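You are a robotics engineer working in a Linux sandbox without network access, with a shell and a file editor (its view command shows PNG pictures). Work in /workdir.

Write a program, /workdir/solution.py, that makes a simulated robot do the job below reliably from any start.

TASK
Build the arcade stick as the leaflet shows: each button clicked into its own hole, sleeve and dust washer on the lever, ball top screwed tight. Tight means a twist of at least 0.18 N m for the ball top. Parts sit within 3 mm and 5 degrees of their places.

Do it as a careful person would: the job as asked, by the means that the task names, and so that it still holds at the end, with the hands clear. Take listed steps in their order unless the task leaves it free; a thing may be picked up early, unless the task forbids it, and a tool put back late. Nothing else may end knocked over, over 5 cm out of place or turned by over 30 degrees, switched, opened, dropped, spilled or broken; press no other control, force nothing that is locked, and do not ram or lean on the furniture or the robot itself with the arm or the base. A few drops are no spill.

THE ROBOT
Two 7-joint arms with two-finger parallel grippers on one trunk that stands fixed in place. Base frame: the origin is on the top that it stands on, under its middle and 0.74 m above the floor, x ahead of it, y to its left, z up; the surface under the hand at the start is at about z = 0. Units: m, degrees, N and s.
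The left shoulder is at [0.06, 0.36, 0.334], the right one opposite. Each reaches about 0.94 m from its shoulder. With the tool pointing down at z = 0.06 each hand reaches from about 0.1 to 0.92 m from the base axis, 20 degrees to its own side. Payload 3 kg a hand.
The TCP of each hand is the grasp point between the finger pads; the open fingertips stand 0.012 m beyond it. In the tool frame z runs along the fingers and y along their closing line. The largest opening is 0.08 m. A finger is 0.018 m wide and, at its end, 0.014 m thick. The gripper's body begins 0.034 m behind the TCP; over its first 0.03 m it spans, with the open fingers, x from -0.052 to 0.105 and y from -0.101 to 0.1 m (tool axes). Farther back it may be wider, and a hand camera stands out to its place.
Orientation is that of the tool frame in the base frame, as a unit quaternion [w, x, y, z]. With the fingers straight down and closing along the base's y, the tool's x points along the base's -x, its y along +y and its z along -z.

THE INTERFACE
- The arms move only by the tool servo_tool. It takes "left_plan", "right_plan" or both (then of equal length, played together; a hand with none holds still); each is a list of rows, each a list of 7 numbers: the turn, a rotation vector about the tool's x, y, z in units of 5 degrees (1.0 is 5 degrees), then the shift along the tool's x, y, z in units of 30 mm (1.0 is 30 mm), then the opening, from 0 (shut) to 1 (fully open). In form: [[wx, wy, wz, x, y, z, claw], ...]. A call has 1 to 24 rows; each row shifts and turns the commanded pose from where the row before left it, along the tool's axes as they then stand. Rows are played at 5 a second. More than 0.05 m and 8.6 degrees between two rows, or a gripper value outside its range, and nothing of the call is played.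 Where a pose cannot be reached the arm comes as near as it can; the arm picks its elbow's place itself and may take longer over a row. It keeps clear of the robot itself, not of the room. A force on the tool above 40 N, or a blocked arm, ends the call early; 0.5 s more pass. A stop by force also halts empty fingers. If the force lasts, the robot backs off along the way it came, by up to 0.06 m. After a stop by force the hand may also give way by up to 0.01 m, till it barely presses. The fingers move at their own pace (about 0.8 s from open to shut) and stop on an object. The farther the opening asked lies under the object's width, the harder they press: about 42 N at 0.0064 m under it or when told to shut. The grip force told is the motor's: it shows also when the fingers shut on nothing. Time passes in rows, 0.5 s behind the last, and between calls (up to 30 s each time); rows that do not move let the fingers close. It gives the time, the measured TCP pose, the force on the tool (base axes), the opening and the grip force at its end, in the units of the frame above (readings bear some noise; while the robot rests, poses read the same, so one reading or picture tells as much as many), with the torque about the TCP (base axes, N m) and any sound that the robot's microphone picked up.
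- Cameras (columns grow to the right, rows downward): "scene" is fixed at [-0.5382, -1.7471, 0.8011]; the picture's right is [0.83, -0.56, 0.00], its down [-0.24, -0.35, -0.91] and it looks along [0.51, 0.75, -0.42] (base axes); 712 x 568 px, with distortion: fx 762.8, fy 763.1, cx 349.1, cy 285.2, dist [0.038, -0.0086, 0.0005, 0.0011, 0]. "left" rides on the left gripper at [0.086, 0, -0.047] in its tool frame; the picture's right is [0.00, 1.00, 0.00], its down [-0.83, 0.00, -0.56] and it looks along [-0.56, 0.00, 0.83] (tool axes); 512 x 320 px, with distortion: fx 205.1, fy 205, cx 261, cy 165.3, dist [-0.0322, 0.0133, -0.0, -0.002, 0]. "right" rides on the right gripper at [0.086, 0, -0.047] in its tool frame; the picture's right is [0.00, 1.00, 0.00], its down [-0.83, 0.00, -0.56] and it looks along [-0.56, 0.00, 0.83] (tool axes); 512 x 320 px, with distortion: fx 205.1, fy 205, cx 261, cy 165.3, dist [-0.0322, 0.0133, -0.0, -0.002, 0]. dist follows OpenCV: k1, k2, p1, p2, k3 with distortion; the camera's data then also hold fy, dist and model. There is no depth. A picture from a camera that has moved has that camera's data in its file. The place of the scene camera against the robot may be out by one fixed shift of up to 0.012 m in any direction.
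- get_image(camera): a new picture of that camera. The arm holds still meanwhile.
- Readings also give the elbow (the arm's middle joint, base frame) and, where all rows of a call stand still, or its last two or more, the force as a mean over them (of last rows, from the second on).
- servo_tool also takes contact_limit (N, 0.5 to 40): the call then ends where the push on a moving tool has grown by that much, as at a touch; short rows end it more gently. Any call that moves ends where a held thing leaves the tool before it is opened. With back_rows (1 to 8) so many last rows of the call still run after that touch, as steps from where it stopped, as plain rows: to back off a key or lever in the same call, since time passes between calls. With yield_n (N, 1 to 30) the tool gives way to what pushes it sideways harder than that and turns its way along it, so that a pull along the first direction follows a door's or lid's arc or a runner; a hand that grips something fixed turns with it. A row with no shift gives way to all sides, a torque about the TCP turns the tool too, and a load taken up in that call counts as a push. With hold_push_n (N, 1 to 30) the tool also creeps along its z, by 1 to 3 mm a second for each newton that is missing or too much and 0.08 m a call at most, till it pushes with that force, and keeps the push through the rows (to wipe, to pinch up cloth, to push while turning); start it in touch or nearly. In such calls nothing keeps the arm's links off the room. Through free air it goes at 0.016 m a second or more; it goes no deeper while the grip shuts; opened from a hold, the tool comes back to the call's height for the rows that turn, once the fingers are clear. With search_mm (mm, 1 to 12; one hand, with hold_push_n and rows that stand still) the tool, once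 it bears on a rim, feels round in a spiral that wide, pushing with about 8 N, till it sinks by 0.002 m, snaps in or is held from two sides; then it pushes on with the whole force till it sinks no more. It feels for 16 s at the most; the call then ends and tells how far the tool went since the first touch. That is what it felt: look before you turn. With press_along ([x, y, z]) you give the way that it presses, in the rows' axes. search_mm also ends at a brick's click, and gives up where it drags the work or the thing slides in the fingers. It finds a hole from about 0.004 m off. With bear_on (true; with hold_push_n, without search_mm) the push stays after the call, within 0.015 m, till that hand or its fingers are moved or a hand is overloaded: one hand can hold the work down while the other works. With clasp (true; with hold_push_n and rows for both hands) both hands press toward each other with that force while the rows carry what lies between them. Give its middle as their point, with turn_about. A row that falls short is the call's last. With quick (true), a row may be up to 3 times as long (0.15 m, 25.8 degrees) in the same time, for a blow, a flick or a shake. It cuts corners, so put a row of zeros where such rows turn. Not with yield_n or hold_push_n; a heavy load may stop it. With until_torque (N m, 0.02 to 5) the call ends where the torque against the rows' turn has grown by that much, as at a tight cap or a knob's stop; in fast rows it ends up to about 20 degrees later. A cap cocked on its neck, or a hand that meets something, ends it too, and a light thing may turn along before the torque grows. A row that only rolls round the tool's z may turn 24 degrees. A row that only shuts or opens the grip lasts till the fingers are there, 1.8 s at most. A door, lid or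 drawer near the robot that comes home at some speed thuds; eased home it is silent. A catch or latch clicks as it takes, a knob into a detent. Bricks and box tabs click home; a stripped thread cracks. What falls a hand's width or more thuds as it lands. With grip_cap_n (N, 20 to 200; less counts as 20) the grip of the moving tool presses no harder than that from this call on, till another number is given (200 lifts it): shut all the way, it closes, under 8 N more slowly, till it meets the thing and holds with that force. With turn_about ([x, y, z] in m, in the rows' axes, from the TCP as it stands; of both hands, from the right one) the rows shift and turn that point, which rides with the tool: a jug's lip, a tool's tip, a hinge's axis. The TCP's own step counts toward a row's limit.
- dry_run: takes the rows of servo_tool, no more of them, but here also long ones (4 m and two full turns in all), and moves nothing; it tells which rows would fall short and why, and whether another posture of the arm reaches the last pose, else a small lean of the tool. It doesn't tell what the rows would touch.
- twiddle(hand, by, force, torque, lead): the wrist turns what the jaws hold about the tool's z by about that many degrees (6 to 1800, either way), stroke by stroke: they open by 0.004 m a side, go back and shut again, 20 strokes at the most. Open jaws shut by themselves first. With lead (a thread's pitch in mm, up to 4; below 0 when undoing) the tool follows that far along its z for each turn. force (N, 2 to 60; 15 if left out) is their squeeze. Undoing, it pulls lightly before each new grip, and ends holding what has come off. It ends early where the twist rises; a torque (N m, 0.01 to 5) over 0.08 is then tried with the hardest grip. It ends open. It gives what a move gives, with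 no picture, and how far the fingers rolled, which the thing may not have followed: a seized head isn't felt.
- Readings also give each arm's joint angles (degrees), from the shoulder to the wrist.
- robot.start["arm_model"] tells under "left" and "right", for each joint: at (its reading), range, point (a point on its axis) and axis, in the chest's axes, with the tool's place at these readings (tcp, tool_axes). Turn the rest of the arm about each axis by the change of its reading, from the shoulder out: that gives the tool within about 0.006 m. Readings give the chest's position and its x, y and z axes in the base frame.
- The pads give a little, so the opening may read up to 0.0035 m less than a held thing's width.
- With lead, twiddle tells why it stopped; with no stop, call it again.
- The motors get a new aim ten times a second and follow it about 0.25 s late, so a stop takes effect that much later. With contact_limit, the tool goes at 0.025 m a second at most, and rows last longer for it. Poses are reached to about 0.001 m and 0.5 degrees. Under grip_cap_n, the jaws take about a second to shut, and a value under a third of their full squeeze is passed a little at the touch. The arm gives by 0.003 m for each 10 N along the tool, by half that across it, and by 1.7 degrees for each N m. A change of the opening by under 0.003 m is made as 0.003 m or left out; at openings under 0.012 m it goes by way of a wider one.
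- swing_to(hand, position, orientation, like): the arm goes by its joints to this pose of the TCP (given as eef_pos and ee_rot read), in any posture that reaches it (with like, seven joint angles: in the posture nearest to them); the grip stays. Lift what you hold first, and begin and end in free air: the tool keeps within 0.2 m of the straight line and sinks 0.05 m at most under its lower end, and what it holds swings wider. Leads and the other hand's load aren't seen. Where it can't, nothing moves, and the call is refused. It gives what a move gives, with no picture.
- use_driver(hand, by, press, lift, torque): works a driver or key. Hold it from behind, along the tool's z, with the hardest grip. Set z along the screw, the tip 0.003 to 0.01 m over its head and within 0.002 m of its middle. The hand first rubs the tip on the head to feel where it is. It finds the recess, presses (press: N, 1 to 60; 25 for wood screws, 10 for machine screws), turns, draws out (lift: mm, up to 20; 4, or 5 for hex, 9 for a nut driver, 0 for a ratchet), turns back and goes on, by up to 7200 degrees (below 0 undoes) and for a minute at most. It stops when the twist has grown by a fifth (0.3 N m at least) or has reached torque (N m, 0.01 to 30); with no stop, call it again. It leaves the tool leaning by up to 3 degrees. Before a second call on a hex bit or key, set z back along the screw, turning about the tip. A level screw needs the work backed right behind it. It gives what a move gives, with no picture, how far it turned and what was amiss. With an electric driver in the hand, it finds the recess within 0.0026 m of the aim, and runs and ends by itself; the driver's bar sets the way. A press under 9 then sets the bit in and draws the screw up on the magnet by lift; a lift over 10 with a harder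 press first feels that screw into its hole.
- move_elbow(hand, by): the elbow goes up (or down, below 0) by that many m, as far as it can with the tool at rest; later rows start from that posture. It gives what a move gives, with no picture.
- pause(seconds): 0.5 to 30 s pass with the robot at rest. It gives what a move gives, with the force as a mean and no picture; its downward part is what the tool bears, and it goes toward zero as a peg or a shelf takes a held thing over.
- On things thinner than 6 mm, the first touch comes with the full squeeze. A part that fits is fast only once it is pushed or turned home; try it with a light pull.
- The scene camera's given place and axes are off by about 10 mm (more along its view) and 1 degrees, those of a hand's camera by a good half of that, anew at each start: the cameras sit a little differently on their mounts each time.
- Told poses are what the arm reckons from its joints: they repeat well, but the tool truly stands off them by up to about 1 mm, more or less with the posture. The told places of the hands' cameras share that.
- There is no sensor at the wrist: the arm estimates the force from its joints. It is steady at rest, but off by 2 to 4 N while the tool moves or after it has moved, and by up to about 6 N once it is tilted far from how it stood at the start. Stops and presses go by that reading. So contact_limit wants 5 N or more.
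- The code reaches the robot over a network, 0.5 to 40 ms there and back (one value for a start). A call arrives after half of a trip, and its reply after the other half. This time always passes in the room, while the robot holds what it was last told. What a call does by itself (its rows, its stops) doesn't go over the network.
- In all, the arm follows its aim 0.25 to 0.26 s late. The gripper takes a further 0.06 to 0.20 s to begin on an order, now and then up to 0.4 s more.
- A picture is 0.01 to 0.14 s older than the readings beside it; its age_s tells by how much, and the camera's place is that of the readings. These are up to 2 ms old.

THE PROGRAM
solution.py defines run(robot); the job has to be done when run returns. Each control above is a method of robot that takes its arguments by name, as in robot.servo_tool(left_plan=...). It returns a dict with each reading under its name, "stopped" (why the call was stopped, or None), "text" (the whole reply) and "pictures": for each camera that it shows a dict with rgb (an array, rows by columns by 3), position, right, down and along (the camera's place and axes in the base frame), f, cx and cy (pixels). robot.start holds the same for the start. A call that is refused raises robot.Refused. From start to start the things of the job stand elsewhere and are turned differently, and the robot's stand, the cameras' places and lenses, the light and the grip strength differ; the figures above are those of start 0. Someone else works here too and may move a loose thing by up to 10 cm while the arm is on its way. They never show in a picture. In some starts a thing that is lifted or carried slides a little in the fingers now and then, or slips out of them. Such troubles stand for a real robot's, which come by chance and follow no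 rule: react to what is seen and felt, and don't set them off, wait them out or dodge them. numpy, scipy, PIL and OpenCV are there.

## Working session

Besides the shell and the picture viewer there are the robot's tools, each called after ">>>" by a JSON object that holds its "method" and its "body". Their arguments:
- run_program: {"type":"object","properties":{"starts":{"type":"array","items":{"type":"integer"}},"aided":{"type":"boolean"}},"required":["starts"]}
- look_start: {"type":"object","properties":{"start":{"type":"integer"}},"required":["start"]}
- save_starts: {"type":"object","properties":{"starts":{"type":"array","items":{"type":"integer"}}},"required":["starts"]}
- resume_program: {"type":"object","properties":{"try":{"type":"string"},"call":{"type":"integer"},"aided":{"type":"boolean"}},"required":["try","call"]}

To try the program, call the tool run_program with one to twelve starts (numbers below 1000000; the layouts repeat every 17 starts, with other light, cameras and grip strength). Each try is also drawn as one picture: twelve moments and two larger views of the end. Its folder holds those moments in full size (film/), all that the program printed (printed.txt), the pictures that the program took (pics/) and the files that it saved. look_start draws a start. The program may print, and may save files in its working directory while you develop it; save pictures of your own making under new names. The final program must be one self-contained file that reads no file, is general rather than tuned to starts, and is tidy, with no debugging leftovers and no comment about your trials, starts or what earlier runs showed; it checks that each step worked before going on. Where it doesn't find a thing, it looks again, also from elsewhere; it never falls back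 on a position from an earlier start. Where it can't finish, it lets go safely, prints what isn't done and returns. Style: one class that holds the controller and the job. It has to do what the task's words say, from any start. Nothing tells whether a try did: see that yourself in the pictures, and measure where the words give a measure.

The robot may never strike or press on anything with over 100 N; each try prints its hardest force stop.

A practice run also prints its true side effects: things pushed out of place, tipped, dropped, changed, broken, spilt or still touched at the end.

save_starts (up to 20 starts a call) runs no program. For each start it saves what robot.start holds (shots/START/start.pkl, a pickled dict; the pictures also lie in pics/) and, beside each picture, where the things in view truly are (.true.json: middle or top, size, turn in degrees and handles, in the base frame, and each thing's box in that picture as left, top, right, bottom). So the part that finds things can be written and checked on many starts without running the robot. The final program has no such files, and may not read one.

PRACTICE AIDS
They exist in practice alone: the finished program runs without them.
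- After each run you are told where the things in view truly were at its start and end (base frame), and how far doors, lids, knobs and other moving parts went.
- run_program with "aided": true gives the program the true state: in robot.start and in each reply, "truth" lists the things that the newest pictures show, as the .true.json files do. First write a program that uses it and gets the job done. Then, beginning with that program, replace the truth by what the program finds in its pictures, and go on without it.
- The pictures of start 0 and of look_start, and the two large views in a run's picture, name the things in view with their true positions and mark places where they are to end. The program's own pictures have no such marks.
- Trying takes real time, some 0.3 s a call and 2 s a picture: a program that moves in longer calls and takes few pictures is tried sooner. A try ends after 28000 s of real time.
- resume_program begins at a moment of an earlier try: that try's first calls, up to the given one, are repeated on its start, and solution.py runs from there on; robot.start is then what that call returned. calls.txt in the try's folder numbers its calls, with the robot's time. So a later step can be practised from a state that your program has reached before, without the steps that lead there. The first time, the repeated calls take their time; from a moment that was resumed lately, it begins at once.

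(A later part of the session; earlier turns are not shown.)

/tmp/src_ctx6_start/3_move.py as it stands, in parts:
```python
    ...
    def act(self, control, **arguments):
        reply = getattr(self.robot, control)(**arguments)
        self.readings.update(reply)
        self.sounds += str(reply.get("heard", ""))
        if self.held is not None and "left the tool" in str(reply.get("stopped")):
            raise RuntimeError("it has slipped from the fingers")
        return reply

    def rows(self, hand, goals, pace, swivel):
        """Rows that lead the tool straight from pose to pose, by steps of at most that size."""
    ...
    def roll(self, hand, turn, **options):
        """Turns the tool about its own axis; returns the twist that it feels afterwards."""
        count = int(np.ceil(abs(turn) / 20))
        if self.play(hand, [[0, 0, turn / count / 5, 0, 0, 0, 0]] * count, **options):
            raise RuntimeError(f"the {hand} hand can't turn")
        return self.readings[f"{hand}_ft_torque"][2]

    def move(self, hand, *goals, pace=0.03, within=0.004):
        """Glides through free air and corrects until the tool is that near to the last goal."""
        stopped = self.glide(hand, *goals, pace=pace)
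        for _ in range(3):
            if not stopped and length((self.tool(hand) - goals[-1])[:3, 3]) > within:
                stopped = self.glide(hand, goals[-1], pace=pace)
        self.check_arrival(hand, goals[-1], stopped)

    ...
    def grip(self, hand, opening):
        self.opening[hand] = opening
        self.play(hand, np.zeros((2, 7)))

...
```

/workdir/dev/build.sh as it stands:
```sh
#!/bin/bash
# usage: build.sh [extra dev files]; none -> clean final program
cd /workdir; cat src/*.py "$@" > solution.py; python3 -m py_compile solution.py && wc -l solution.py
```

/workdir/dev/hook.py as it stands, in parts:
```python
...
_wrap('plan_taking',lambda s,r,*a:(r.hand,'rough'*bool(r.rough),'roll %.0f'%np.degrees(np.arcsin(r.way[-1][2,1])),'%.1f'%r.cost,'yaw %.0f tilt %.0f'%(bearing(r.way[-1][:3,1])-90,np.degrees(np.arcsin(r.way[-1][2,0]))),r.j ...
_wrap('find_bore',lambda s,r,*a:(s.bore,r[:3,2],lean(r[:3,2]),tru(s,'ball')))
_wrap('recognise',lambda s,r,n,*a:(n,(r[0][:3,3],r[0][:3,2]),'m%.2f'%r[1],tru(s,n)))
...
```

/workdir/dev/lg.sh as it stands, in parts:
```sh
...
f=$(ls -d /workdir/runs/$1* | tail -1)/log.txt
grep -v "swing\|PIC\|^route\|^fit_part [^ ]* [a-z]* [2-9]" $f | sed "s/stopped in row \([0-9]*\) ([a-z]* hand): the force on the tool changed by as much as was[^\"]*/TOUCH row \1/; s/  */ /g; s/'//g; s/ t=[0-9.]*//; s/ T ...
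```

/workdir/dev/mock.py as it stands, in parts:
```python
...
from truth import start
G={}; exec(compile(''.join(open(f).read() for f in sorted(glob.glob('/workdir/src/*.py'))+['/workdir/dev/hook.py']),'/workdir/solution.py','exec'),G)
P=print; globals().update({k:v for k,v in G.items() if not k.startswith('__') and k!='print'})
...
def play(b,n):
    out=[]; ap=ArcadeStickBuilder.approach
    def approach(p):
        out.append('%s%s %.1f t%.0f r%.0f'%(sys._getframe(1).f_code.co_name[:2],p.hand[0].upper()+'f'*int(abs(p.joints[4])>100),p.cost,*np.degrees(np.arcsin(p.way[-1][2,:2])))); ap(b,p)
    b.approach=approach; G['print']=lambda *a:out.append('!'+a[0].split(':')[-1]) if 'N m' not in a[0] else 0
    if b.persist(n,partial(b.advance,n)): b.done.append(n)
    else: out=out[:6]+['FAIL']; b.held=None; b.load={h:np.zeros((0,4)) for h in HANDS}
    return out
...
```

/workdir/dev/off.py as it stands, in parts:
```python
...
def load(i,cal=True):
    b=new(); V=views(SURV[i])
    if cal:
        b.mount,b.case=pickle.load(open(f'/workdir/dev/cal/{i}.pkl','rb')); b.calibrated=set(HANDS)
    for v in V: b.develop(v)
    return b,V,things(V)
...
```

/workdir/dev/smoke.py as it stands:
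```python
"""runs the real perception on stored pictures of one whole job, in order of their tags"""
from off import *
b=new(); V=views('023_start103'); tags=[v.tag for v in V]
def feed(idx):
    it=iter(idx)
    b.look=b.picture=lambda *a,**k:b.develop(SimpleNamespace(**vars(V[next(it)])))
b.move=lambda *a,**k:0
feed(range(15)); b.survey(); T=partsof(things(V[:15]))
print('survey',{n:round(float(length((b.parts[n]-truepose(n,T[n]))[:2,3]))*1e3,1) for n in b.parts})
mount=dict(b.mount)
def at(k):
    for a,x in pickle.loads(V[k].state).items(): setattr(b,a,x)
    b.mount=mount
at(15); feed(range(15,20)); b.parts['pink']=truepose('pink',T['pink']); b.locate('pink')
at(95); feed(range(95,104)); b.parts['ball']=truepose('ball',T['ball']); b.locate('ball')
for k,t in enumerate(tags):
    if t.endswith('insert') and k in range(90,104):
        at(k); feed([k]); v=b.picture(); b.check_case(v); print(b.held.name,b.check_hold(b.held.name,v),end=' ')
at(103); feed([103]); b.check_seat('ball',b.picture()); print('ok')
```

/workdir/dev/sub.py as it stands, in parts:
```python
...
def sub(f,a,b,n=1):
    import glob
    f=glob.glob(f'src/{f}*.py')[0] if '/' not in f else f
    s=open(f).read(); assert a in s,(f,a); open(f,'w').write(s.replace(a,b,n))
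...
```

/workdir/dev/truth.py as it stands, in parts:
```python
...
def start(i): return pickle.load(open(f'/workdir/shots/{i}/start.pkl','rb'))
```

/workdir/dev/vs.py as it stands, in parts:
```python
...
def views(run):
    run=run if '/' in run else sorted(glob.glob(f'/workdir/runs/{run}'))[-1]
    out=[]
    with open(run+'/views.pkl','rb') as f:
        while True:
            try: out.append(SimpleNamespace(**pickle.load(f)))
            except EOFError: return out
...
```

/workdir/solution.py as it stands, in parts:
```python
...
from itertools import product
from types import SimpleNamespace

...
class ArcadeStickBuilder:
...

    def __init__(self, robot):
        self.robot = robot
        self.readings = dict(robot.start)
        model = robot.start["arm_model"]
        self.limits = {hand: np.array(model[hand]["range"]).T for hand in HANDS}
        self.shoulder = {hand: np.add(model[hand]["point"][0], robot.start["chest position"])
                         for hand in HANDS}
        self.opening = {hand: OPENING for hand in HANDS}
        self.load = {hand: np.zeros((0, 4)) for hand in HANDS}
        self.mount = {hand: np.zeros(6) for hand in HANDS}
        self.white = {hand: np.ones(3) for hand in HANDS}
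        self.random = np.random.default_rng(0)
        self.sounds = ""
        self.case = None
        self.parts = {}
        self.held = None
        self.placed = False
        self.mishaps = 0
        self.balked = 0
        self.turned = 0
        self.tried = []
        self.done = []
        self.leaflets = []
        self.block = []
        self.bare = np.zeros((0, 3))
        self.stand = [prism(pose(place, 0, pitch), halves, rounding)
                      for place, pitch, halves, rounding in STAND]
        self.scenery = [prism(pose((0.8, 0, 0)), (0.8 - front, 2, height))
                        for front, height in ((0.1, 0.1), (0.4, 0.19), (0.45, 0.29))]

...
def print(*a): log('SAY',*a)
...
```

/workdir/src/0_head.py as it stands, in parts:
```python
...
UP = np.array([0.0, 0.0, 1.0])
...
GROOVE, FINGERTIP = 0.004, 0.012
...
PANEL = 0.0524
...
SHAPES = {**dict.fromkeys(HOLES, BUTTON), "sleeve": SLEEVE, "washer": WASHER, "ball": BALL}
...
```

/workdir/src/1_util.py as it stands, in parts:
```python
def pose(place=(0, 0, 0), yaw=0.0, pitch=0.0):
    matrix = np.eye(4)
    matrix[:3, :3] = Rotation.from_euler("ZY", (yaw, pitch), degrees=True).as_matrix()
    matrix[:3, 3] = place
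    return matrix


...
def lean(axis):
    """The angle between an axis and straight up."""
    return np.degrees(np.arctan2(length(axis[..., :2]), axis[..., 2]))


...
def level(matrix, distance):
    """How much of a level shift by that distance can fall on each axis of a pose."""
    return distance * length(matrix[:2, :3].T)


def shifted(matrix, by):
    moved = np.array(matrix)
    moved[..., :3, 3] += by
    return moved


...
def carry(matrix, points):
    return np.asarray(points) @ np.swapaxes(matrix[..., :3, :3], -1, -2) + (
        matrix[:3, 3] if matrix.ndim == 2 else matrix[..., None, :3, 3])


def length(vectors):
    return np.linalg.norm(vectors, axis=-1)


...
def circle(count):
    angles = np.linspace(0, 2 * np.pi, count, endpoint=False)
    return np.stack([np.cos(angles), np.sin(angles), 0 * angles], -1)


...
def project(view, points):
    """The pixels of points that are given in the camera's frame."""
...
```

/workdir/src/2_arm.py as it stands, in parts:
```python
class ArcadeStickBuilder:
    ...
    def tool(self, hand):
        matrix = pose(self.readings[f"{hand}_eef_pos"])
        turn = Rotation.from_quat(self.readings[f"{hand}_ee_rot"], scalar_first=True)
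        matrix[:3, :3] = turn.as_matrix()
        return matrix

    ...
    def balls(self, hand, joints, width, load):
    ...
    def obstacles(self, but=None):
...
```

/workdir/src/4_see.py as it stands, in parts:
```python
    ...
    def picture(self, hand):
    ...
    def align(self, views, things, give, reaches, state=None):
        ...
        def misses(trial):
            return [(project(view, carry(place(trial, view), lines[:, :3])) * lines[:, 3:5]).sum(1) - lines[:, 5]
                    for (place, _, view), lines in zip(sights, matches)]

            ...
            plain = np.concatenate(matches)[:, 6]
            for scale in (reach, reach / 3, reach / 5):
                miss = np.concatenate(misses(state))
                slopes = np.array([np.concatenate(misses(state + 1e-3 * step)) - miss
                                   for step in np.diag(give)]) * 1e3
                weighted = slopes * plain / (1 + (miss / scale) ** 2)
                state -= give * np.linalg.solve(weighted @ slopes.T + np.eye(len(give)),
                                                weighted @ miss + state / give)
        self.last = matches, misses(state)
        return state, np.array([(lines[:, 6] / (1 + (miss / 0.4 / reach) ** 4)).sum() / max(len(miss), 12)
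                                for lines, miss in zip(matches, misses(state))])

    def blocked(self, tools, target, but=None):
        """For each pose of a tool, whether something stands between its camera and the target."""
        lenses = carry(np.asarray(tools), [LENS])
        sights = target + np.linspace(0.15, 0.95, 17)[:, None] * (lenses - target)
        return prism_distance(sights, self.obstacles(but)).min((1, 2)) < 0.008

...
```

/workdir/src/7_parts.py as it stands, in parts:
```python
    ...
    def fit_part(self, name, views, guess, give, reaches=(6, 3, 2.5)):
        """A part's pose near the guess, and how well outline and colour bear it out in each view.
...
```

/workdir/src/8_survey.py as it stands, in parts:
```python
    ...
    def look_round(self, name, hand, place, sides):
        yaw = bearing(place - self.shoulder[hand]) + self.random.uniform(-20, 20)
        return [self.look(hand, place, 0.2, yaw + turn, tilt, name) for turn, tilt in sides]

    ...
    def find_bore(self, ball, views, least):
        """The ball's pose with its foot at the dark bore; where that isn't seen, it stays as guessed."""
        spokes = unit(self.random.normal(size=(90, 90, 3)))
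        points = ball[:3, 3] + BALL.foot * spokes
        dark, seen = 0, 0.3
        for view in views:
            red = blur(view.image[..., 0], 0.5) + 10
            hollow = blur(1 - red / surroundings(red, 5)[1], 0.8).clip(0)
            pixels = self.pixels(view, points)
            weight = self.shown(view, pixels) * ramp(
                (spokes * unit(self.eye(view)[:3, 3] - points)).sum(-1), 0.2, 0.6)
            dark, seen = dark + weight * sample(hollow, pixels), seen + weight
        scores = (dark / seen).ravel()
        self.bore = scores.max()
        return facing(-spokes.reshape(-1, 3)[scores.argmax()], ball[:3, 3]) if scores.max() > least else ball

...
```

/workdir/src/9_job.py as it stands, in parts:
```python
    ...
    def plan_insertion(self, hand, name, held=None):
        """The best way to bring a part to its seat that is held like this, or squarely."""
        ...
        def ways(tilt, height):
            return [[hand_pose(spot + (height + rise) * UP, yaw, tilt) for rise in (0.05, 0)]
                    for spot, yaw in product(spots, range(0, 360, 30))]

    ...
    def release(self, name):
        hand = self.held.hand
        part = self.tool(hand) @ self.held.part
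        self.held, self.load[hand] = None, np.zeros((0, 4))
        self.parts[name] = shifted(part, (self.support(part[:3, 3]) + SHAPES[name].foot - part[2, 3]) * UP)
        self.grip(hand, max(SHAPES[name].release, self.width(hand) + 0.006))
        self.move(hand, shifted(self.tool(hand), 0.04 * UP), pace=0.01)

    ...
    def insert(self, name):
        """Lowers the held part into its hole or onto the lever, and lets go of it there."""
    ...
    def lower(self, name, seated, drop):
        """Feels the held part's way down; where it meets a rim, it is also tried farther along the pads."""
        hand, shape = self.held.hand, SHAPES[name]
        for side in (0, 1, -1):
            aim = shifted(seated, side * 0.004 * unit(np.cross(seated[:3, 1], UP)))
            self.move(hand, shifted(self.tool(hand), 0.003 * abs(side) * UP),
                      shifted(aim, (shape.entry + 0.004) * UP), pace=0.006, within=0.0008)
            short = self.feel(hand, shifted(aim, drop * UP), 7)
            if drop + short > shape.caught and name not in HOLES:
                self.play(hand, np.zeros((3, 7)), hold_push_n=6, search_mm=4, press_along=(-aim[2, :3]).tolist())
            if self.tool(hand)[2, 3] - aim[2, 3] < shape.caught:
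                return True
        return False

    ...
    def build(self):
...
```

```bash
cd /workdir && grep -rhoE "passed its limit at [0-9.]+ N" runs/*/log.txt runs/*/printed.txt | sort | uniq -c; grep -h -B2 -A1 "passed its limit" runs/04[1]_*/log.txt runs/037_*/log.txt | grep servo | sed 's/ T \[[^]]*\]//; s/  */ /g; s/the force on the tool//; s/(the readings.*measured one//' | cut -c1-200 | head -60
```

```text
    215 passed its limit at 40 N
     12 passed its limit at 41 N
     11 passed its limit at 42 N
      8 passed its limit at 43 N
     15 passed its limit at 44 N
      9 passed its limit at 45 N
     15 passed its limit at 46 N
      3 passed its limit at 47 N
      6 passed its limit at 49 N
      6 passed its limit at 50 N
      9 passed its limit at 51 N
      3 passed its limit at 52 N
      3 passed its limit at 53 N
      3 passed its limit at 54 N
      6 passed its limit at 55 N
      3 passed its limit at 56 N
      3 passed its limit at 57 N
 #127 t=194.8 servo r n11 [ 0.3813 -0.457 0.0783] w 0.0 F [-0.5 -0.6 -1. ] {'contact_limit': 7} 
 #128 t=197.0 servo r n17 [ 0.3813 -0.4573 0.0735] w 0.0002 F [ 1. 0.5 -0.6] {'contact_limit': 18} {'stopped': 'stopped in row 9 (right hand):  passed its limit at 40 N '}
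 #129 t=198.5 servo r n5 [ 0.3813 -0.457 0.118 ] w 0.0 F [-1.1 0. -2. ] 
 #396 t=623.0 servo l n20 [ 0.3396 -0.1588 0.0825] w 0.0356 F [-1.4 -0.1 0.2] {'contact_limit': 7} {'stopped': "stopped in row 14 (left hand):  changed by as much as was asked; the commanded pose now 
 #397 t=630.0 servo l n3 [ 0.3408 -0.1589 0.0645] w 0.0356 F [-0.6 -0.8 0. ] {'hold_push_n': 6, 'search_mm': 4, 'press_along': [0.00766333012907557, -1.2239551668816098e-10, 0.9999706362545513]} {'sto
 #398 t=631.0 servo l n2 [ 0.3409 -0.1588 0.0648] w 0.0434 F [-0.7 1. -1.7] {'stopped': 'stopped in row 1 (left hand):  passed its limit at 40 N '}
 #399 t=632.5 servo l n5 [ 0.3404 -0.1587 0.1046] w 0.0585 F [ 0.6 1.1 -1. ] 
 #305 t=470.0 servo r n10 [ 0.3646 -0.3812 0.0723] w 0.0202 F [-0.4 0.5 0.7] {'contact_limit': 7} 
 #306 t=472.0 servo r n18 [ 0.3653 -0.3821 0.0664] w 0.0202 F [-0.9 1.6 0.4] {'contact_limit': 6} {'stopped': 'stopped in row 8 (right hand):  passed its limit at 40 N '}
 #307 t=473.5 servo r n5 [ 0.3644 -0.3814 0.1115] w 0.0202 F [-0.8 1.3 0.4] 
 #268 t=403.0 servo r n4 [ 0.3576 -0.0464 0.098 ] w 0.036 F [ 0.3 -0.4 1.1] 
 #269 t=406.0 servo r n17 [ 0.3583 -0.0458 0.0831] w 0.036 F [ 0.2 -0.5 1.3] {'contact_limit': 7} {'stopped': "stopped in row 13 (right hand):  changed by as much as was asked; the commanded pose now 
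 #270 t=410.1 servo r n3 [ 0.3585 -0.0448 0.0655] w 0.036 F [ 0.9 -0.1 0.6] {'hold_push_n': 6, 'search_mm': 4, 'press_along': [-0.005330624347120408, -1.3658542793998483e-10, 0.999985792121103]} {'sto
 #271 t=411.4 servo r n2 [ 0.3585 -0.0448 0.0655] w 0.058 F [ 1. -0.2 0.9] 
 #201 t=305.2 servo r n11 [ 0.3348 -0.1845 0.0798] w 0.0 F [-0.1 0.3 0.5] {'contact_limit': 7} 
 #202 t=307.8 servo r n18 [ 0.3352 -0.1838 0.0741] w 0.0 F [-2.8 -1.6 0.6] {'contact_limit': 18} {'stopped': 'stopped in row 11 (right hand):  passed its limit at 40 N '}
 #203 t=308.3 servo r n5 [ 0.3353 -0.1837 0.0739] w 0.0 F [-1. 0.5 -0.3] {'stopped': 'stopped in row 1 (right hand):  passed its limit at 40 N '}
 #204 t=310.7 servo r n9 [ 0.3359 -0.1834 0.1085] w 0.0 F [-1.1 0.4 -0.9] {'contact_limit': 14} 
 #243 t=364.0 servo r n10 [ 0.3197 -0.1439 0.0789] w 0.0 F [-0.8 0.6 0.9] {'contact_limit': 7} 
 #244 t=366.5 servo r n18 [ 0.3197 -0.1442 0.0734] w 0.0 F [-0.1 -1.2 4.6] {'contact_limit': 18} {'stopped': 'stopped in row 10 (right hand):  passed its limit at 40 N '}
 #245 t=368.1 servo r n5 [ 0.3195 -0.1444 0.1193] w 0.0 F [-0.5 0.6 -0.5] 
 #288 t=433.0 servo l n17 [ 0.3481 -0.0605 0.0792] w 0.0354 F [-2.9 0. -0.1] {'contact_limit': 7} {'stopped': "stopped in row 16 (left hand):  changed by as much as was asked; the commanded pose now l
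 #289 t=437.5 servo l n3 [ 0.3483 -0.0606 0.0645] w 0.0354 F [-1.5 0.4 0.8] {'hold_push_n': 6, 'search_mm': 4, 'press_along': [0.002740841982780205, -1.8317649239811538e-10, 0.9999962438855586]} {'sto
 #290 t=438.5 servo l n2 [ 0.3482 -0.0605 0.0646] w 0.0584 F [-2.3 -0.9 0. ] {'stopped': 'stopped in row 1 (left hand):  passed its limit at 40 N '}
 #291 t=439.8 servo l n4 [ 0.3481 -0.0603 0.105 ] w 0.0584 F [-2.2 0.3 -0.8] 
 #69 t=115.0 servo r n10 [ 0.3708 -0.4229 0.0838] w 0.0 F [-0.3 0.2 -1.8] {'contact_limit': 7} {'stopped': "stopped in row 10 (right hand):  changed by as much as was asked; the commanded pose now lie
 #70 t=118.2 servo r n23 [ 0.3708 -0.4226 0.0735] w 0.0 F [ 0. 0.9 -1.3] {'contact_limit': 18} {'stopped': 'stopped in row 14 (right hand):  passed its limit at 40 N '}
 #71 t=119.7 servo r n5 [ 0.3708 -0.4227 0.118 ] w 0.0 F [-0.3 -0.4 -1.5] 
 #97 t=153.2 servo r n10 [ 0.3735 -0.3822 0.0854] w 0.0 F [-1.1 0.4 -0.5] {'contact_limit': 7} {'stopped': "stopped in row 10 (right hand):  changed by as much as was asked; the commanded pose now lie
 #98 t=156.7 servo r n24 [ 0.3742 -0.3825 0.0734] w 0.0095 F [ 0.4 0.3 -0.5] {'contact_limit': 18} {'stopped': 'stopped in row 15 (right hand):  passed its limit at 40 N '}
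 #99 t=158.2 servo r n5 [ 0.374 -0.3823 0.1183] w 0.0 F [-0.3 -0.7 -2.3] 
 #191 t=329.6 servo l n10 [ 0.3243 -0.1553 0.0791] w 0.0 F [-0.9 2.8 0. ] {'contact_limit': 7} 
 #192 t=332.7 servo l n18 [ 0.3246 -0.1555 0.0732] w 0.0 F [ 0.7 1.7 -0.6] {'contact_limit': 18} {'stopped': 'stopped in row 14 (left hand):  passed its limit at 40 N '}
 #193 t=334.2 servo l n5 [ 0.3246 -0.1553 0.119 ] w 0.0 F [-2.3 1.5 -3.2] 
 #222 t=374.9 servo r n10 [ 0.3076 -0.1164 0.0786] w 0.0 F [-0.7 1.5 -0.2] {'contact_limit': 7} 
 #223 t=377.6 servo r n17 [ 0.3081 -0.1156 0.0736] w 0.0099 F [1.3 1.3 0.2] {'contact_limit': 18} {'stopped': 'stopped in row 11 (right hand):  passed its limit at 40 N '}
 #224 t=379.1 servo r n5 [ 0.3072 -0.1172 0.1192] w 0.0 F [-1.2 0.5 -1.2] 
 #273 t=472.5 servo r n20 [ 0.3338 -0.0339 0.0805] w 0.0342 F [-0.4 0.7 1.5] {'contact_limit': 7} {'stopped': "stopped in row 14 (right hand):  changed by as much as was asked; the commanded pose now 
 #274 t=481.6 servo r n3 [ 0.3335 -0.0298 0.0646] w 0.0342 F [-0.1 0.4 1.2] {'hold_push_n': 6, 'search_mm': 4, 'press_along': [-0.0044715977444080715, -3.9420899011592e-11, 0.9999900023568296]} {'stop
 #275 t=482.5 servo r n2 [ 0.3336 -0.0298 0.0651] w 0.0502 F [-1.1 0.2 -0.3] {'stopped': 'stopped in row 1 (right hand):  passed its limit at 40 N '}
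 #276 t=483.8 servo r n4 [ 0.3328 -0.0307 0.1045] w 0.0581 F [ 1.8 0.4 -0.8] 
 #181 t=288.8 servo r n10 [ 0.2843 -0.1039 0.0787] w 0.0 F [-0.2 0. 1.7] {'contact_limit': 7} 
 #182 t=291.4 servo r n18 [ 0.2844 -0.1036 0.0739] w 0.0002 F [ 0.4 -0.3 1.4] {'contact_limit': 18} {'stopped': 'stopped in row 11 (right hand):  passed its limit at 40 N '}
 #183 t=292.0 servo r n5 [ 0.2845 -0.1032 0.0734] w 0.0 F [-2. -1.5 6.7] {'stopped': 'stopped in row 1 (right hand):  passed its limit at 40 N '}
 #184 t=294.3 servo r n9 [ 0.2843 -0.1032 0.1089] w 0.0 F [0.4 0.1 0.5] {'contact_limit': 14} 
 #283 t=479.2 servo r n18 [ 0.3587 -0.034 0.0827] w 0.0366 F [0.3 2. 1.2] {'contact_limit': 7} {'stopped': "stopped in row 15 (right hand):  changed by as much as was asked; the commanded pose now lie
 #284 t=485.6 servo r n3 [ 0.3588 -0.0321 0.0647] w 0.0366 F [1.1 0.8 2.5] {'hold_push_n': 6, 'search_mm': 4, 'press_along': [0.0038145117738871115, -3.368725488835892e-10, 0.9999927247234984]} {'stop
 #285 t=486.5 servo r n2 [ 0.3588 -0.0322 0.0647] w 0.0585 F [0.1 2.2 0.7] {'stopped': 'stopped in row 1 (right hand):  passed its limit at 40 N '}
 #286 t=487.9 servo r n4 [ 0.3591 -0.033 0.1052] w 0.0585 F [ 0. 2. -0.9] 
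 #135 t=220.7 servo r n10 [ 0.3874 -0.4144 0.0783] w 0.0 F [-1.2 -0.5 2. ] {'contact_limit': 7} 
 #136 t=224.2 servo r n18 [ 0.3873 -0.4148 0.0731] w 0.0 F [ 0.1 -1.2 1.5] {'contact_limit': 18} {'stopped': 'stopped in row 12 (right hand):  passed its limit at 40 N '}
 #137 t=225.9 servo r n5 [ 0.3871 -0.4139 0.1177] w 0.0 F [ 0.9 -1.2 1.7] 
 #163 t=267.1 servo r n11 [ 0.3575 -0.4895 0.0794] w 0.0 F [-0.8 -0.7 0.8] {'contact_limit': 7} 
 #164 t=299.8 servo r n18 [ 0.3577 -0.49 0.0731] w 0.0 F [ 1. -0.3 0.9] {'contact_limit': 18} {'stopped': 'stopped in row 12 (right hand):  passed its limit at 40 N '}
 #165 t=331.3 servo r n5 [ 0.3567 -0.4891 0.1183] w 0.0 F [-0.3 0. 1.4] 
 #97 t=173.6 servo r n10 [ 0.3817 -0.4633 0.079 ] w 0.0 F [-1.7 -0.4 0.1] {'contact_limit': 7} 
 #98 t=176.0 servo r n18 [ 0.3815 -0.4629 0.0736] w 0.0 F [ 0.3 0.2 -0.3] {'contact_limit': 18} {'stopped': 'stopped in row 10 (right hand):  passed its limit at 40 N '}
 #99 t=177.6 servo r n5 [ 0.3814 -0.463 0.1182] w 0.0 F [-0.4 0.5 -0.8] 
 #153 t=251.3 servo r n11 [ 0.3353 -0.4975 0.079 ] w 0.0 F [-1.5 0.1 0.4] {'contact_limit': 7} 
 #154 t=253.7 servo r n18 [ 0.336 -0.4985 0.0736] w 0.006 F [-0.9 0.6 -0.4] {'contact_limit': 18} {'stopped': 'stopped in row 10 (right hand):  passed its limit at 40 N '}
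```

```bash
cd /workdir && grep -HoE "#[0-9]+ t=[0-9.]+ [a-z]+ [lr] n[0-9]+ \[[^]]*\] w [0-9.]+|passed its limit at (4[1-9]|5[0-9]) N" runs/*/log.txt runs/*/printed.txt | grep -B1 passed | grep -v '^--' | paste - - | sed 's/runs.//g; s/.log.txt//g; s/  */ /g' | awk '{print}' | cut -c1-170 | awk -F: '{c[$1]++; if (c[$1]<=2) print}'; sed -n '/#290 /p;/#289 /p' runs/041_start420/log.txt
```

```text
019_start3:#219 t=308.1 servo r n17 [ 0.3293 -0.4635 0.0735] w 0.0	019_start3:passed its limit at 43 N
019_start3:passed its limit at 43 N	023_start103:#250 t=394.4 servo l n12 [ 0.3034 -0.3202 0.085 ] w 0.0
023_start103:passed its limit at 42 N	023_start103:passed its limit at 42 N
031_start220:#667 t=1039.8 servo r n8 [0.4164 0.3451 0.0151] w 0.0121	031_start220:passed its limit at 46 N
031_start220:passed its limit at 46 N	031_start220:passed its limit at 46 N
  #289 t=437.5 servo l n3 [ 0.3483 -0.0606  0.0645] w 0.0354 F [-1.5  0.4  0.8] T [-0.28, -0.26, 0.07] {'hold_push_n': 6, 'search_mm': 4, 'press_along': [0.002740841982780205, -1.8317649239811538e-10, 0.9999962438855586]} {'stopped': 'stopped in row 3 (left hand): it sank and bears again, or is held from two sides; the commanded pose is now the measured one', 'the left tool went since the first touch': [0.0, 0.0004, -0.0145], 'stopped in row 3 (left hand)': 'it sank and bears again, or is held from two sides; the commanded pose is now the measured one'}
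  #290 t=438.5 servo l n2 [ 0.3482 -0.0605  0.0646] w 0.0584 F [-2.3 -0.9  0. ] T [-0.01, -0.21, -0.04]  {'stopped': 'stopped in row 1 (left hand): the force on the tool passed its limit at 40 N (the readings are from after the stop); the commanded pose is now the measured one', 'stopped in row 1 (left hand)': 'the force on the tool passed its limit at 40 N (the readings are from after the stop); the commanded pose is now the measured one'}
```

```bash
cd /workdir && grep -HoE "passed its limit at (4[1-9]|5[0-9]) N" runs/*/log.txt runs/*/printed.txt | sed 's/runs.//; s/.log.txt//; s/.printed.txt//; s/passed its limit at//' | sort | uniq | tr '\n' ';'; echo; grep -h "passed its limit" runs/0{32,37,41}_*/log.txt | grep -v SAY | sed -E "s/.* w ([0-9.]+) F.*T \[[^]]*\] (\{'contact_limit': [0-9]+\})?.*/\2/" | sort | uniq -c; ls -d runs/0{32,37,41}_* | wc -l
```

```text
019_start3: 43 N;023_start103: 42 N;031_start220: 41 N;031_start220: 42 N;031_start220: 43 N;031_start220: 44 N;031_start220: 45 N;031_start220: 46 N;031_start220: 47 N;031_start220: 49 N;031_start220: 50 N;031_start220: 51 N;031_start220: 52 N;031_start220: 53 N;031_start220: 54 N;031_start220: 55 N;031_start220: 56 N;031_start220: 57 N;
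      8 
     27 {'contact_limit': 18}
      1 {'contact_limit': 6}
29
```

```bash
cd /workdir && cat dev/sub.py && python3 - <<'E'
import sys; sys.path.insert(0,'dev')
from sub import sub
sub('9','''                self.play(hand, np.zeros((3, 7)), hold_push_n=6, search_mm=4, press_along=(-aim[2, :3]).tolist())
''','''                self.play(hand, np.zeros((3, 7)), hold_push_n=6, search_mm=4, press_along=(-aim[2, :3]).tolist())
                if self.tool(hand)[2, 3] - FINGERTIP < PANEL + 0.002:
                    self.move(hand, shifted(self.tool(hand), 0.003 * UP), pace=0.0015)
''')
sub('4','''        self.last = matches, misses(state)
''','')
sub('8','''        self.bore = scores.max()
''','')
s=open('dev/hook.py').read().replace("(s.bore,r[:3,2]","(r[:3,2]"); open('dev/hook.py','w').write(s)
E
python3 -m pyflakes --version; python3 -m pycodestyle --version; python3 -m flake8 --version; python3 -m pylint --version; for f in src/*.py; do echo "$f: head $(head -c 60 $f | head -2 | cat -A | cut -c1-20 | tr '\n' ' ') tail $(tail -2 $f | cat -A | rev | cut -c1-8 | rev | tr '\n' ' ')"; done; cat src/*.py | awk 'length>110{n++} length>120{m++} END{print n,m}'
```

```text
import os; os.chdir('/workdir')
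def sub(f,a,b,n=1):
    import glob
    f=glob.glob(f'src/{f}*.py')[0] if '/' not in f else f
    s=open(f).read(); assert a in s,(f,a); open(f,'w').write(s.replace(a,b,n))
def method(f,name,new):
    """replace a whole method"""
    import glob,re
    f=glob.glob(f'src/{f}*.py')[0]; s=open(f).read()
    a=s.index(f'    def {name}('); m=re.search(r'\n(    def |    # |def )',s[a+5:]); b=a+5+m.start()+1 if m else len(s)
    open(f,'w').write(s[:a]+(new.strip('\n')+'\n\n' if new else '')+s[b:])
src/0_head.py: head """Builds the arcade  tail 
src/1_util.py: head $ def pose(place=(0, 0  tail 
src/2_arm.py: head $ class ArcadeStickBui  tail 
src/3_move.py: head     # Motion$ $  tail 
src/4_see.py: head     # Pictures$ $  tail 
src/5_case.py: head     # Finding the ca $  tail 
src/6_room.py: head     # Finding what i $  tail 
src/7_parts.py: head     # Finding the pa $  tail 
src/8_survey.py: head     # Looking round$ $  tail 
src/9_job.py: head     # Planning$ $  tail 
9 
python3.13: No module named pyflakes
python3.13: No module named pycodestyle
python3.13: No module named flake8
python3.13: No module named pylint
bash: rev: command not found
bash: rev: command not found
bash: rev: command not found
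bash: rev: command not found
bash: rev: command not found
bash: rev: command not found
bash: rev: command not found
bash: rev: command not found
bash: rev: command not found
bash: rev: command not found
bash: rev: command not found
bash: rev: command not found
bash: rev: command not found
bash: rev: command not found
bash: rev: command not found
bash: rev: command not found
bash: rev: command not found
bash: rev: command not found
bash: rev: command not found
bash: rev: command not found
```

```bash
cd /workdir && python3 - <<'E'
import glob,re,ast
for f in sorted(glob.glob('src/*.py')):
    s=open(f).read().strip('\n')+'\n'
    s+= '\n\n' if f[4] in '01' else '' if f[4]=='9' else '\n'
    open(f,'w').write(s)
E
dev/build.sh; cat > dev/lint.py <<'E'
import ast,re,collections
s=open('/workdir/solution.py').read(); t=ast.parse(s)
words=collections.Counter(re.findall(r'\w+',re.sub(r'#.*|""".*?"""','',s)))
for n in ast.walk(t):
    if isinstance(n,ast.FunctionDef):
        if words[n.name]<2 and n.name not in('run','__init__'): print('unused fn',n.name)
        loads={m.id for m in ast.walk(n) if isinstance(m,ast.Name) and isinstance(m.ctx,ast.Load)}
        for a in [a.arg for a in n.args.args]+[m.id for m in ast.walk(n) if isinstance(m,ast.Name) and isinstance(m.ctx,ast.Store)]:
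            if a not in loads and a!='_': print('unused',n.name,a)
        if not ast.get_docstring(n) and n.end_lineno-n.lineno>4: print('no doc',n.name,n.end_lineno-n.lineno)
for n in t.body:
    if isinstance(n,ast.Assign):
        for m in ast.walk(n.targets[0]):
            if isinstance(m,ast.Name) and words[m.id]<2: print('unused const',m.id)
st={m.attr for m in ast.walk(t) if isinstance(m,ast.Attribute) and isinstance(m.ctx,ast.Store)}|{k.arg for m in ast.walk(t) if isinstance(m,ast.Call) and getattr(m.func,'id','')=='SimpleNamespace' for k in m.keywords}
ld={m.attr for m in ast.walk(t) if isinstance(m,ast.Attribute) and isinstance(m.ctx,ast.Load)}
print('never read',st-ld)
for i,l in enumerate(s.split('\n'),1):
    if len(l)>110 or l!=l.rstrip(): print(i,len(l),l.strip()[:60])
print([m.start() for m in re.finditer(r'\n\n\n\n|\n\n\n ',s)])
E
python3 dev/lint.py
```

```text
1573 solution.py
no doc __init__ 28
no doc balls 7
no doc obstacles 11
no doc act 6
no doc picture 9
unused shown self
unused pad_marks self
unused leaflet_marks self
unused find_leaflets slope
unused find_leaflets slope
unused find_leaflets score
unused find_leaflets slope
unused find_leaflets score
no doc release 6
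unused insert shape
no doc build 8
no doc free 9
no doc match 9
no doc respond 6
never read set()
248 117 return np.sort([np.roll(image, offset, (0, 1)) for offset in
725 113 return [(project(view, carry(place(trial, view), lines[:, :3
1052 111 self.parts[name] = self.fit_part(name, views, pose(hints[nam
1080 118 views += self.look_round(name, views[0].hand, part[:3, 3], (
1123 111 part, met = self.fit_part(name, views, guess, [*level(guess,
1131 115 ends = part[:3, 3] - 0.004 * UP + 0.03 * circle(90)[np.argso
1197 113 extra = lean(-tools[:, :3, 2]) / 30 + 150 * length(grip[:2])
1288 111 if f"{plan.hand} hand would fall short" in self.act("dry_run
1411 113 self.play(hand, np.zeros((3, 7)), hold_push_n=6, search_mm=4
[]
```

```bash
cd /workdir && python3 - <<'E'
import sys; sys.path.insert(0,'dev')
from sub import sub
sub('1','''    return np.sort([np.roll(image, offset, (0, 1)) for offset in (radius * circle(8)[:, :2]).round().astype(int)], 0)
''','''    offsets = (radius * circle(8)[:, :2]).round().astype(int)
    return np.sort([np.roll(image, offset, (0, 1)) for offset in offsets], 0)
''')
sub('2','''    """The controller and the job."""
''','''    """The controller and the job.

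    For each hand, opening is what its fingers were last told, load the balls that cover what it
    carries, mount the error of its camera's told pose and white that camera's colour cast.
    case, parts and leaflets hold poses; stand, scenery and block hold obstacles; bare holds the
    free points of the table. done names the fitted parts. Of the part in work, held tells how it
    lies in a hand, placed whether it rests in its seat, and tried which plans have failed.
    """
''')
sub('2','''    def balls(self, hand, joints, width, load):
''','''    def balls(self, hand, joints, width, load):
        """The centres, for each posture, and the radii of balls that cover an arm and its load."""
''')
sub('2','''    def obstacles(self, but=None):
''','''    def obstacles(self, but=None):
        """Everything on the table, but for one part."""
''')
sub('3','''    def act(self, control, **arguments):
''','''    def act(self, control, **arguments):
        """Calls a control of the robot and keeps its readings and sounds."""
''')
sub('4','''    def picture(self, hand):
''','''    def picture(self, hand):
        """A new view from a hand's camera."""
''')
sub('4','''            return [(project(view, carry(place(trial, view), lines[:, :3])) * lines[:, 3:5]).sum(1) - lines[:, 5]
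                    for (place, _, view), lines in zip(sights, matches)]
''','''            return [(project(view, carry(place(trial, view), lines[:, :3])) * lines[:, 3:5]).sum(1)
                    - lines[:, 5] for (place, _, view), lines in zip(sights, matches)]
''')
sub('8','''                self.parts[name] = self.fit_part(name, views, pose(hints[name][0]), [0.01] * 3, (4, 2, 1.5))[0]
''','''                guess = pose(hints[name][0])
                self.parts[name] = self.fit_part(name, views, guess, [0.01] * 3, (4, 2, 1.5))[0]
''')
sub('8','''                        views += self.look_round(name, views[0].hand, part[:3, 3], ((130, -15), (0, 80), (-130, -15)))
''','''                        sides = (130, -15), (0, 80), (-130, -15)
                        views += self.look_round(name, views[0].hand, part[:3, 3], sides)
''')
sub('8','''        part, met = self.fit_part(name, views, guess, [*level(guess, 0.01) + 0.002, 0.5 * lying, 0.05 * lying],
                                  (9, 5, 3, 2.5))
''','''        give = [*level(guess, 0.01) + 0.002, 0.5 * lying, 0.05 * lying]
        part, met = self.fit_part(name, views, guess, give, (9, 5, 3, 2.5))
''')
sub('8','''            ends = part[:3, 3] - 0.004 * UP + 0.03 * circle(90)[np.argsort(np.abs(circle(90) @ part[:3, 2]))[-32:]]
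''','''            lengthwise = circle(90)[np.argsort(np.abs(circle(90) @ part[:3, 2]))[-32:]]
            ends = part[:3, 3] - 0.004 * UP + 0.03 * lengthwise
''')
sub('9','''        extra = lean(-tools[:, :3, 2]) / 30 + 150 * length(grip[:2]) + 4 * self.blocked(ways[:, 0], target, name)
''','''        extra = (lean(-tools[:, :3, 2]) / 30 + 150 * length(grip[:2])
                 + 4 * self.blocked(ways[:, 0], target, name))
''')
sub('9','''        if f"{plan.hand} hand would fall short" in self.act("dry_run", **{f"{plan.hand}_plan": rows.tolist()}):
''','''        reply = self.act("dry_run", **{f"{plan.hand}_plan": rows.tolist()})
        if f"{plan.hand} hand would fall short" in reply:
''')
sub('9','''                self.play(hand, np.zeros((3, 7)), hold_push_n=6, search_mm=4, press_along=(-aim[2, :3]).tolist())
''','''                down = (-aim[2, :3]).tolist()
                self.play(hand, np.zeros((3, 7)), hold_push_n=6, search_mm=4, press_along=down)
''')
sub('9','''        hand, shape = self.held.hand, SHAPES[name]
        plan = self.plan_insertion(hand, name, self.held.part)
''','''        hand = self.held.hand
        plan = self.plan_insertion(hand, name, self.held.part)
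''')
sub('9','''    def release(self, name):
''','''    def release(self, name):
        """Lets go of the held part and takes the hand up from it."""
''')
sub('9','''    def build(self):
''','''    def build(self):
        """Fits the parts in the leaflet's order and tells what, if anything, is left."""
''')
E
dev/build.sh; python3 dev/lint.py | grep -v "no doc\|self$\|leaflets"; sed -n 20,40p dev/mock.py | cut -c1-200 | head -5; timeout 280 python3 dev/smoke.py | tail -3; timeout 280 python3 dev/mock.py '[16,0,11]' | tail
```

```text
1593 solution.py
never read set()
[]
            q=b.solve(h,T[None],q[None],5)[0][0]
        o=s.set(h,q); w=r[-1,6]*.08
        o[h+'_gripper_width']=w or 2*SHAPES[s.name].radius-.001; o['heard']='snap' if k.get('contact_limit',0)>15 else ''; o[h+'_ft_torque']=[0,0,.4*(w==0)]; o[h+'_ft_force']=[0,0,-12*pull]
        return o
def make(i):
survey {'ball': 0.3, 'washer': 1.0, 'sleeve': 0.9, 'white': 0.5, 'orange': 0.7, 'blue': 1.2, 'yellow': 0.3, 'teal': 1.0, 'pink': 1.0}
washer True ball True ok
16 | orange | taRf 14.3 t-9 r0 | seR 3.7 t-9 r0 | taL 1.3 t-0 r-0 | inL 2.2 t-0 r0 | hoL 0.4 t-0 r0
0 | blue | taR 12.0 t54 r0 | seR 3.9 t54 r0 | taR 0.1 t-0 r0 | inR 2.3 t0 r-0 | hoR 0.6 t-0 r0
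11 | orange | taR 14.7 t60 r0 | seR 5.1 t54 r0 | taR 2.5 t-0 r0 | inR 3.2 t6 r0 | hoR 1.0 t-0 r0
11 | ball | taL 4.9 t-18 r0 | seL 3.3 t-18 r0 | taL 0.2 t-0 r0 | inL 1.3 t-0 r-0 | hoL 1.2 t-0 r-0
20.095677375793457
```

```bash
cd /workdir && dev/build.sh
```

```text
1593 solution.py
```

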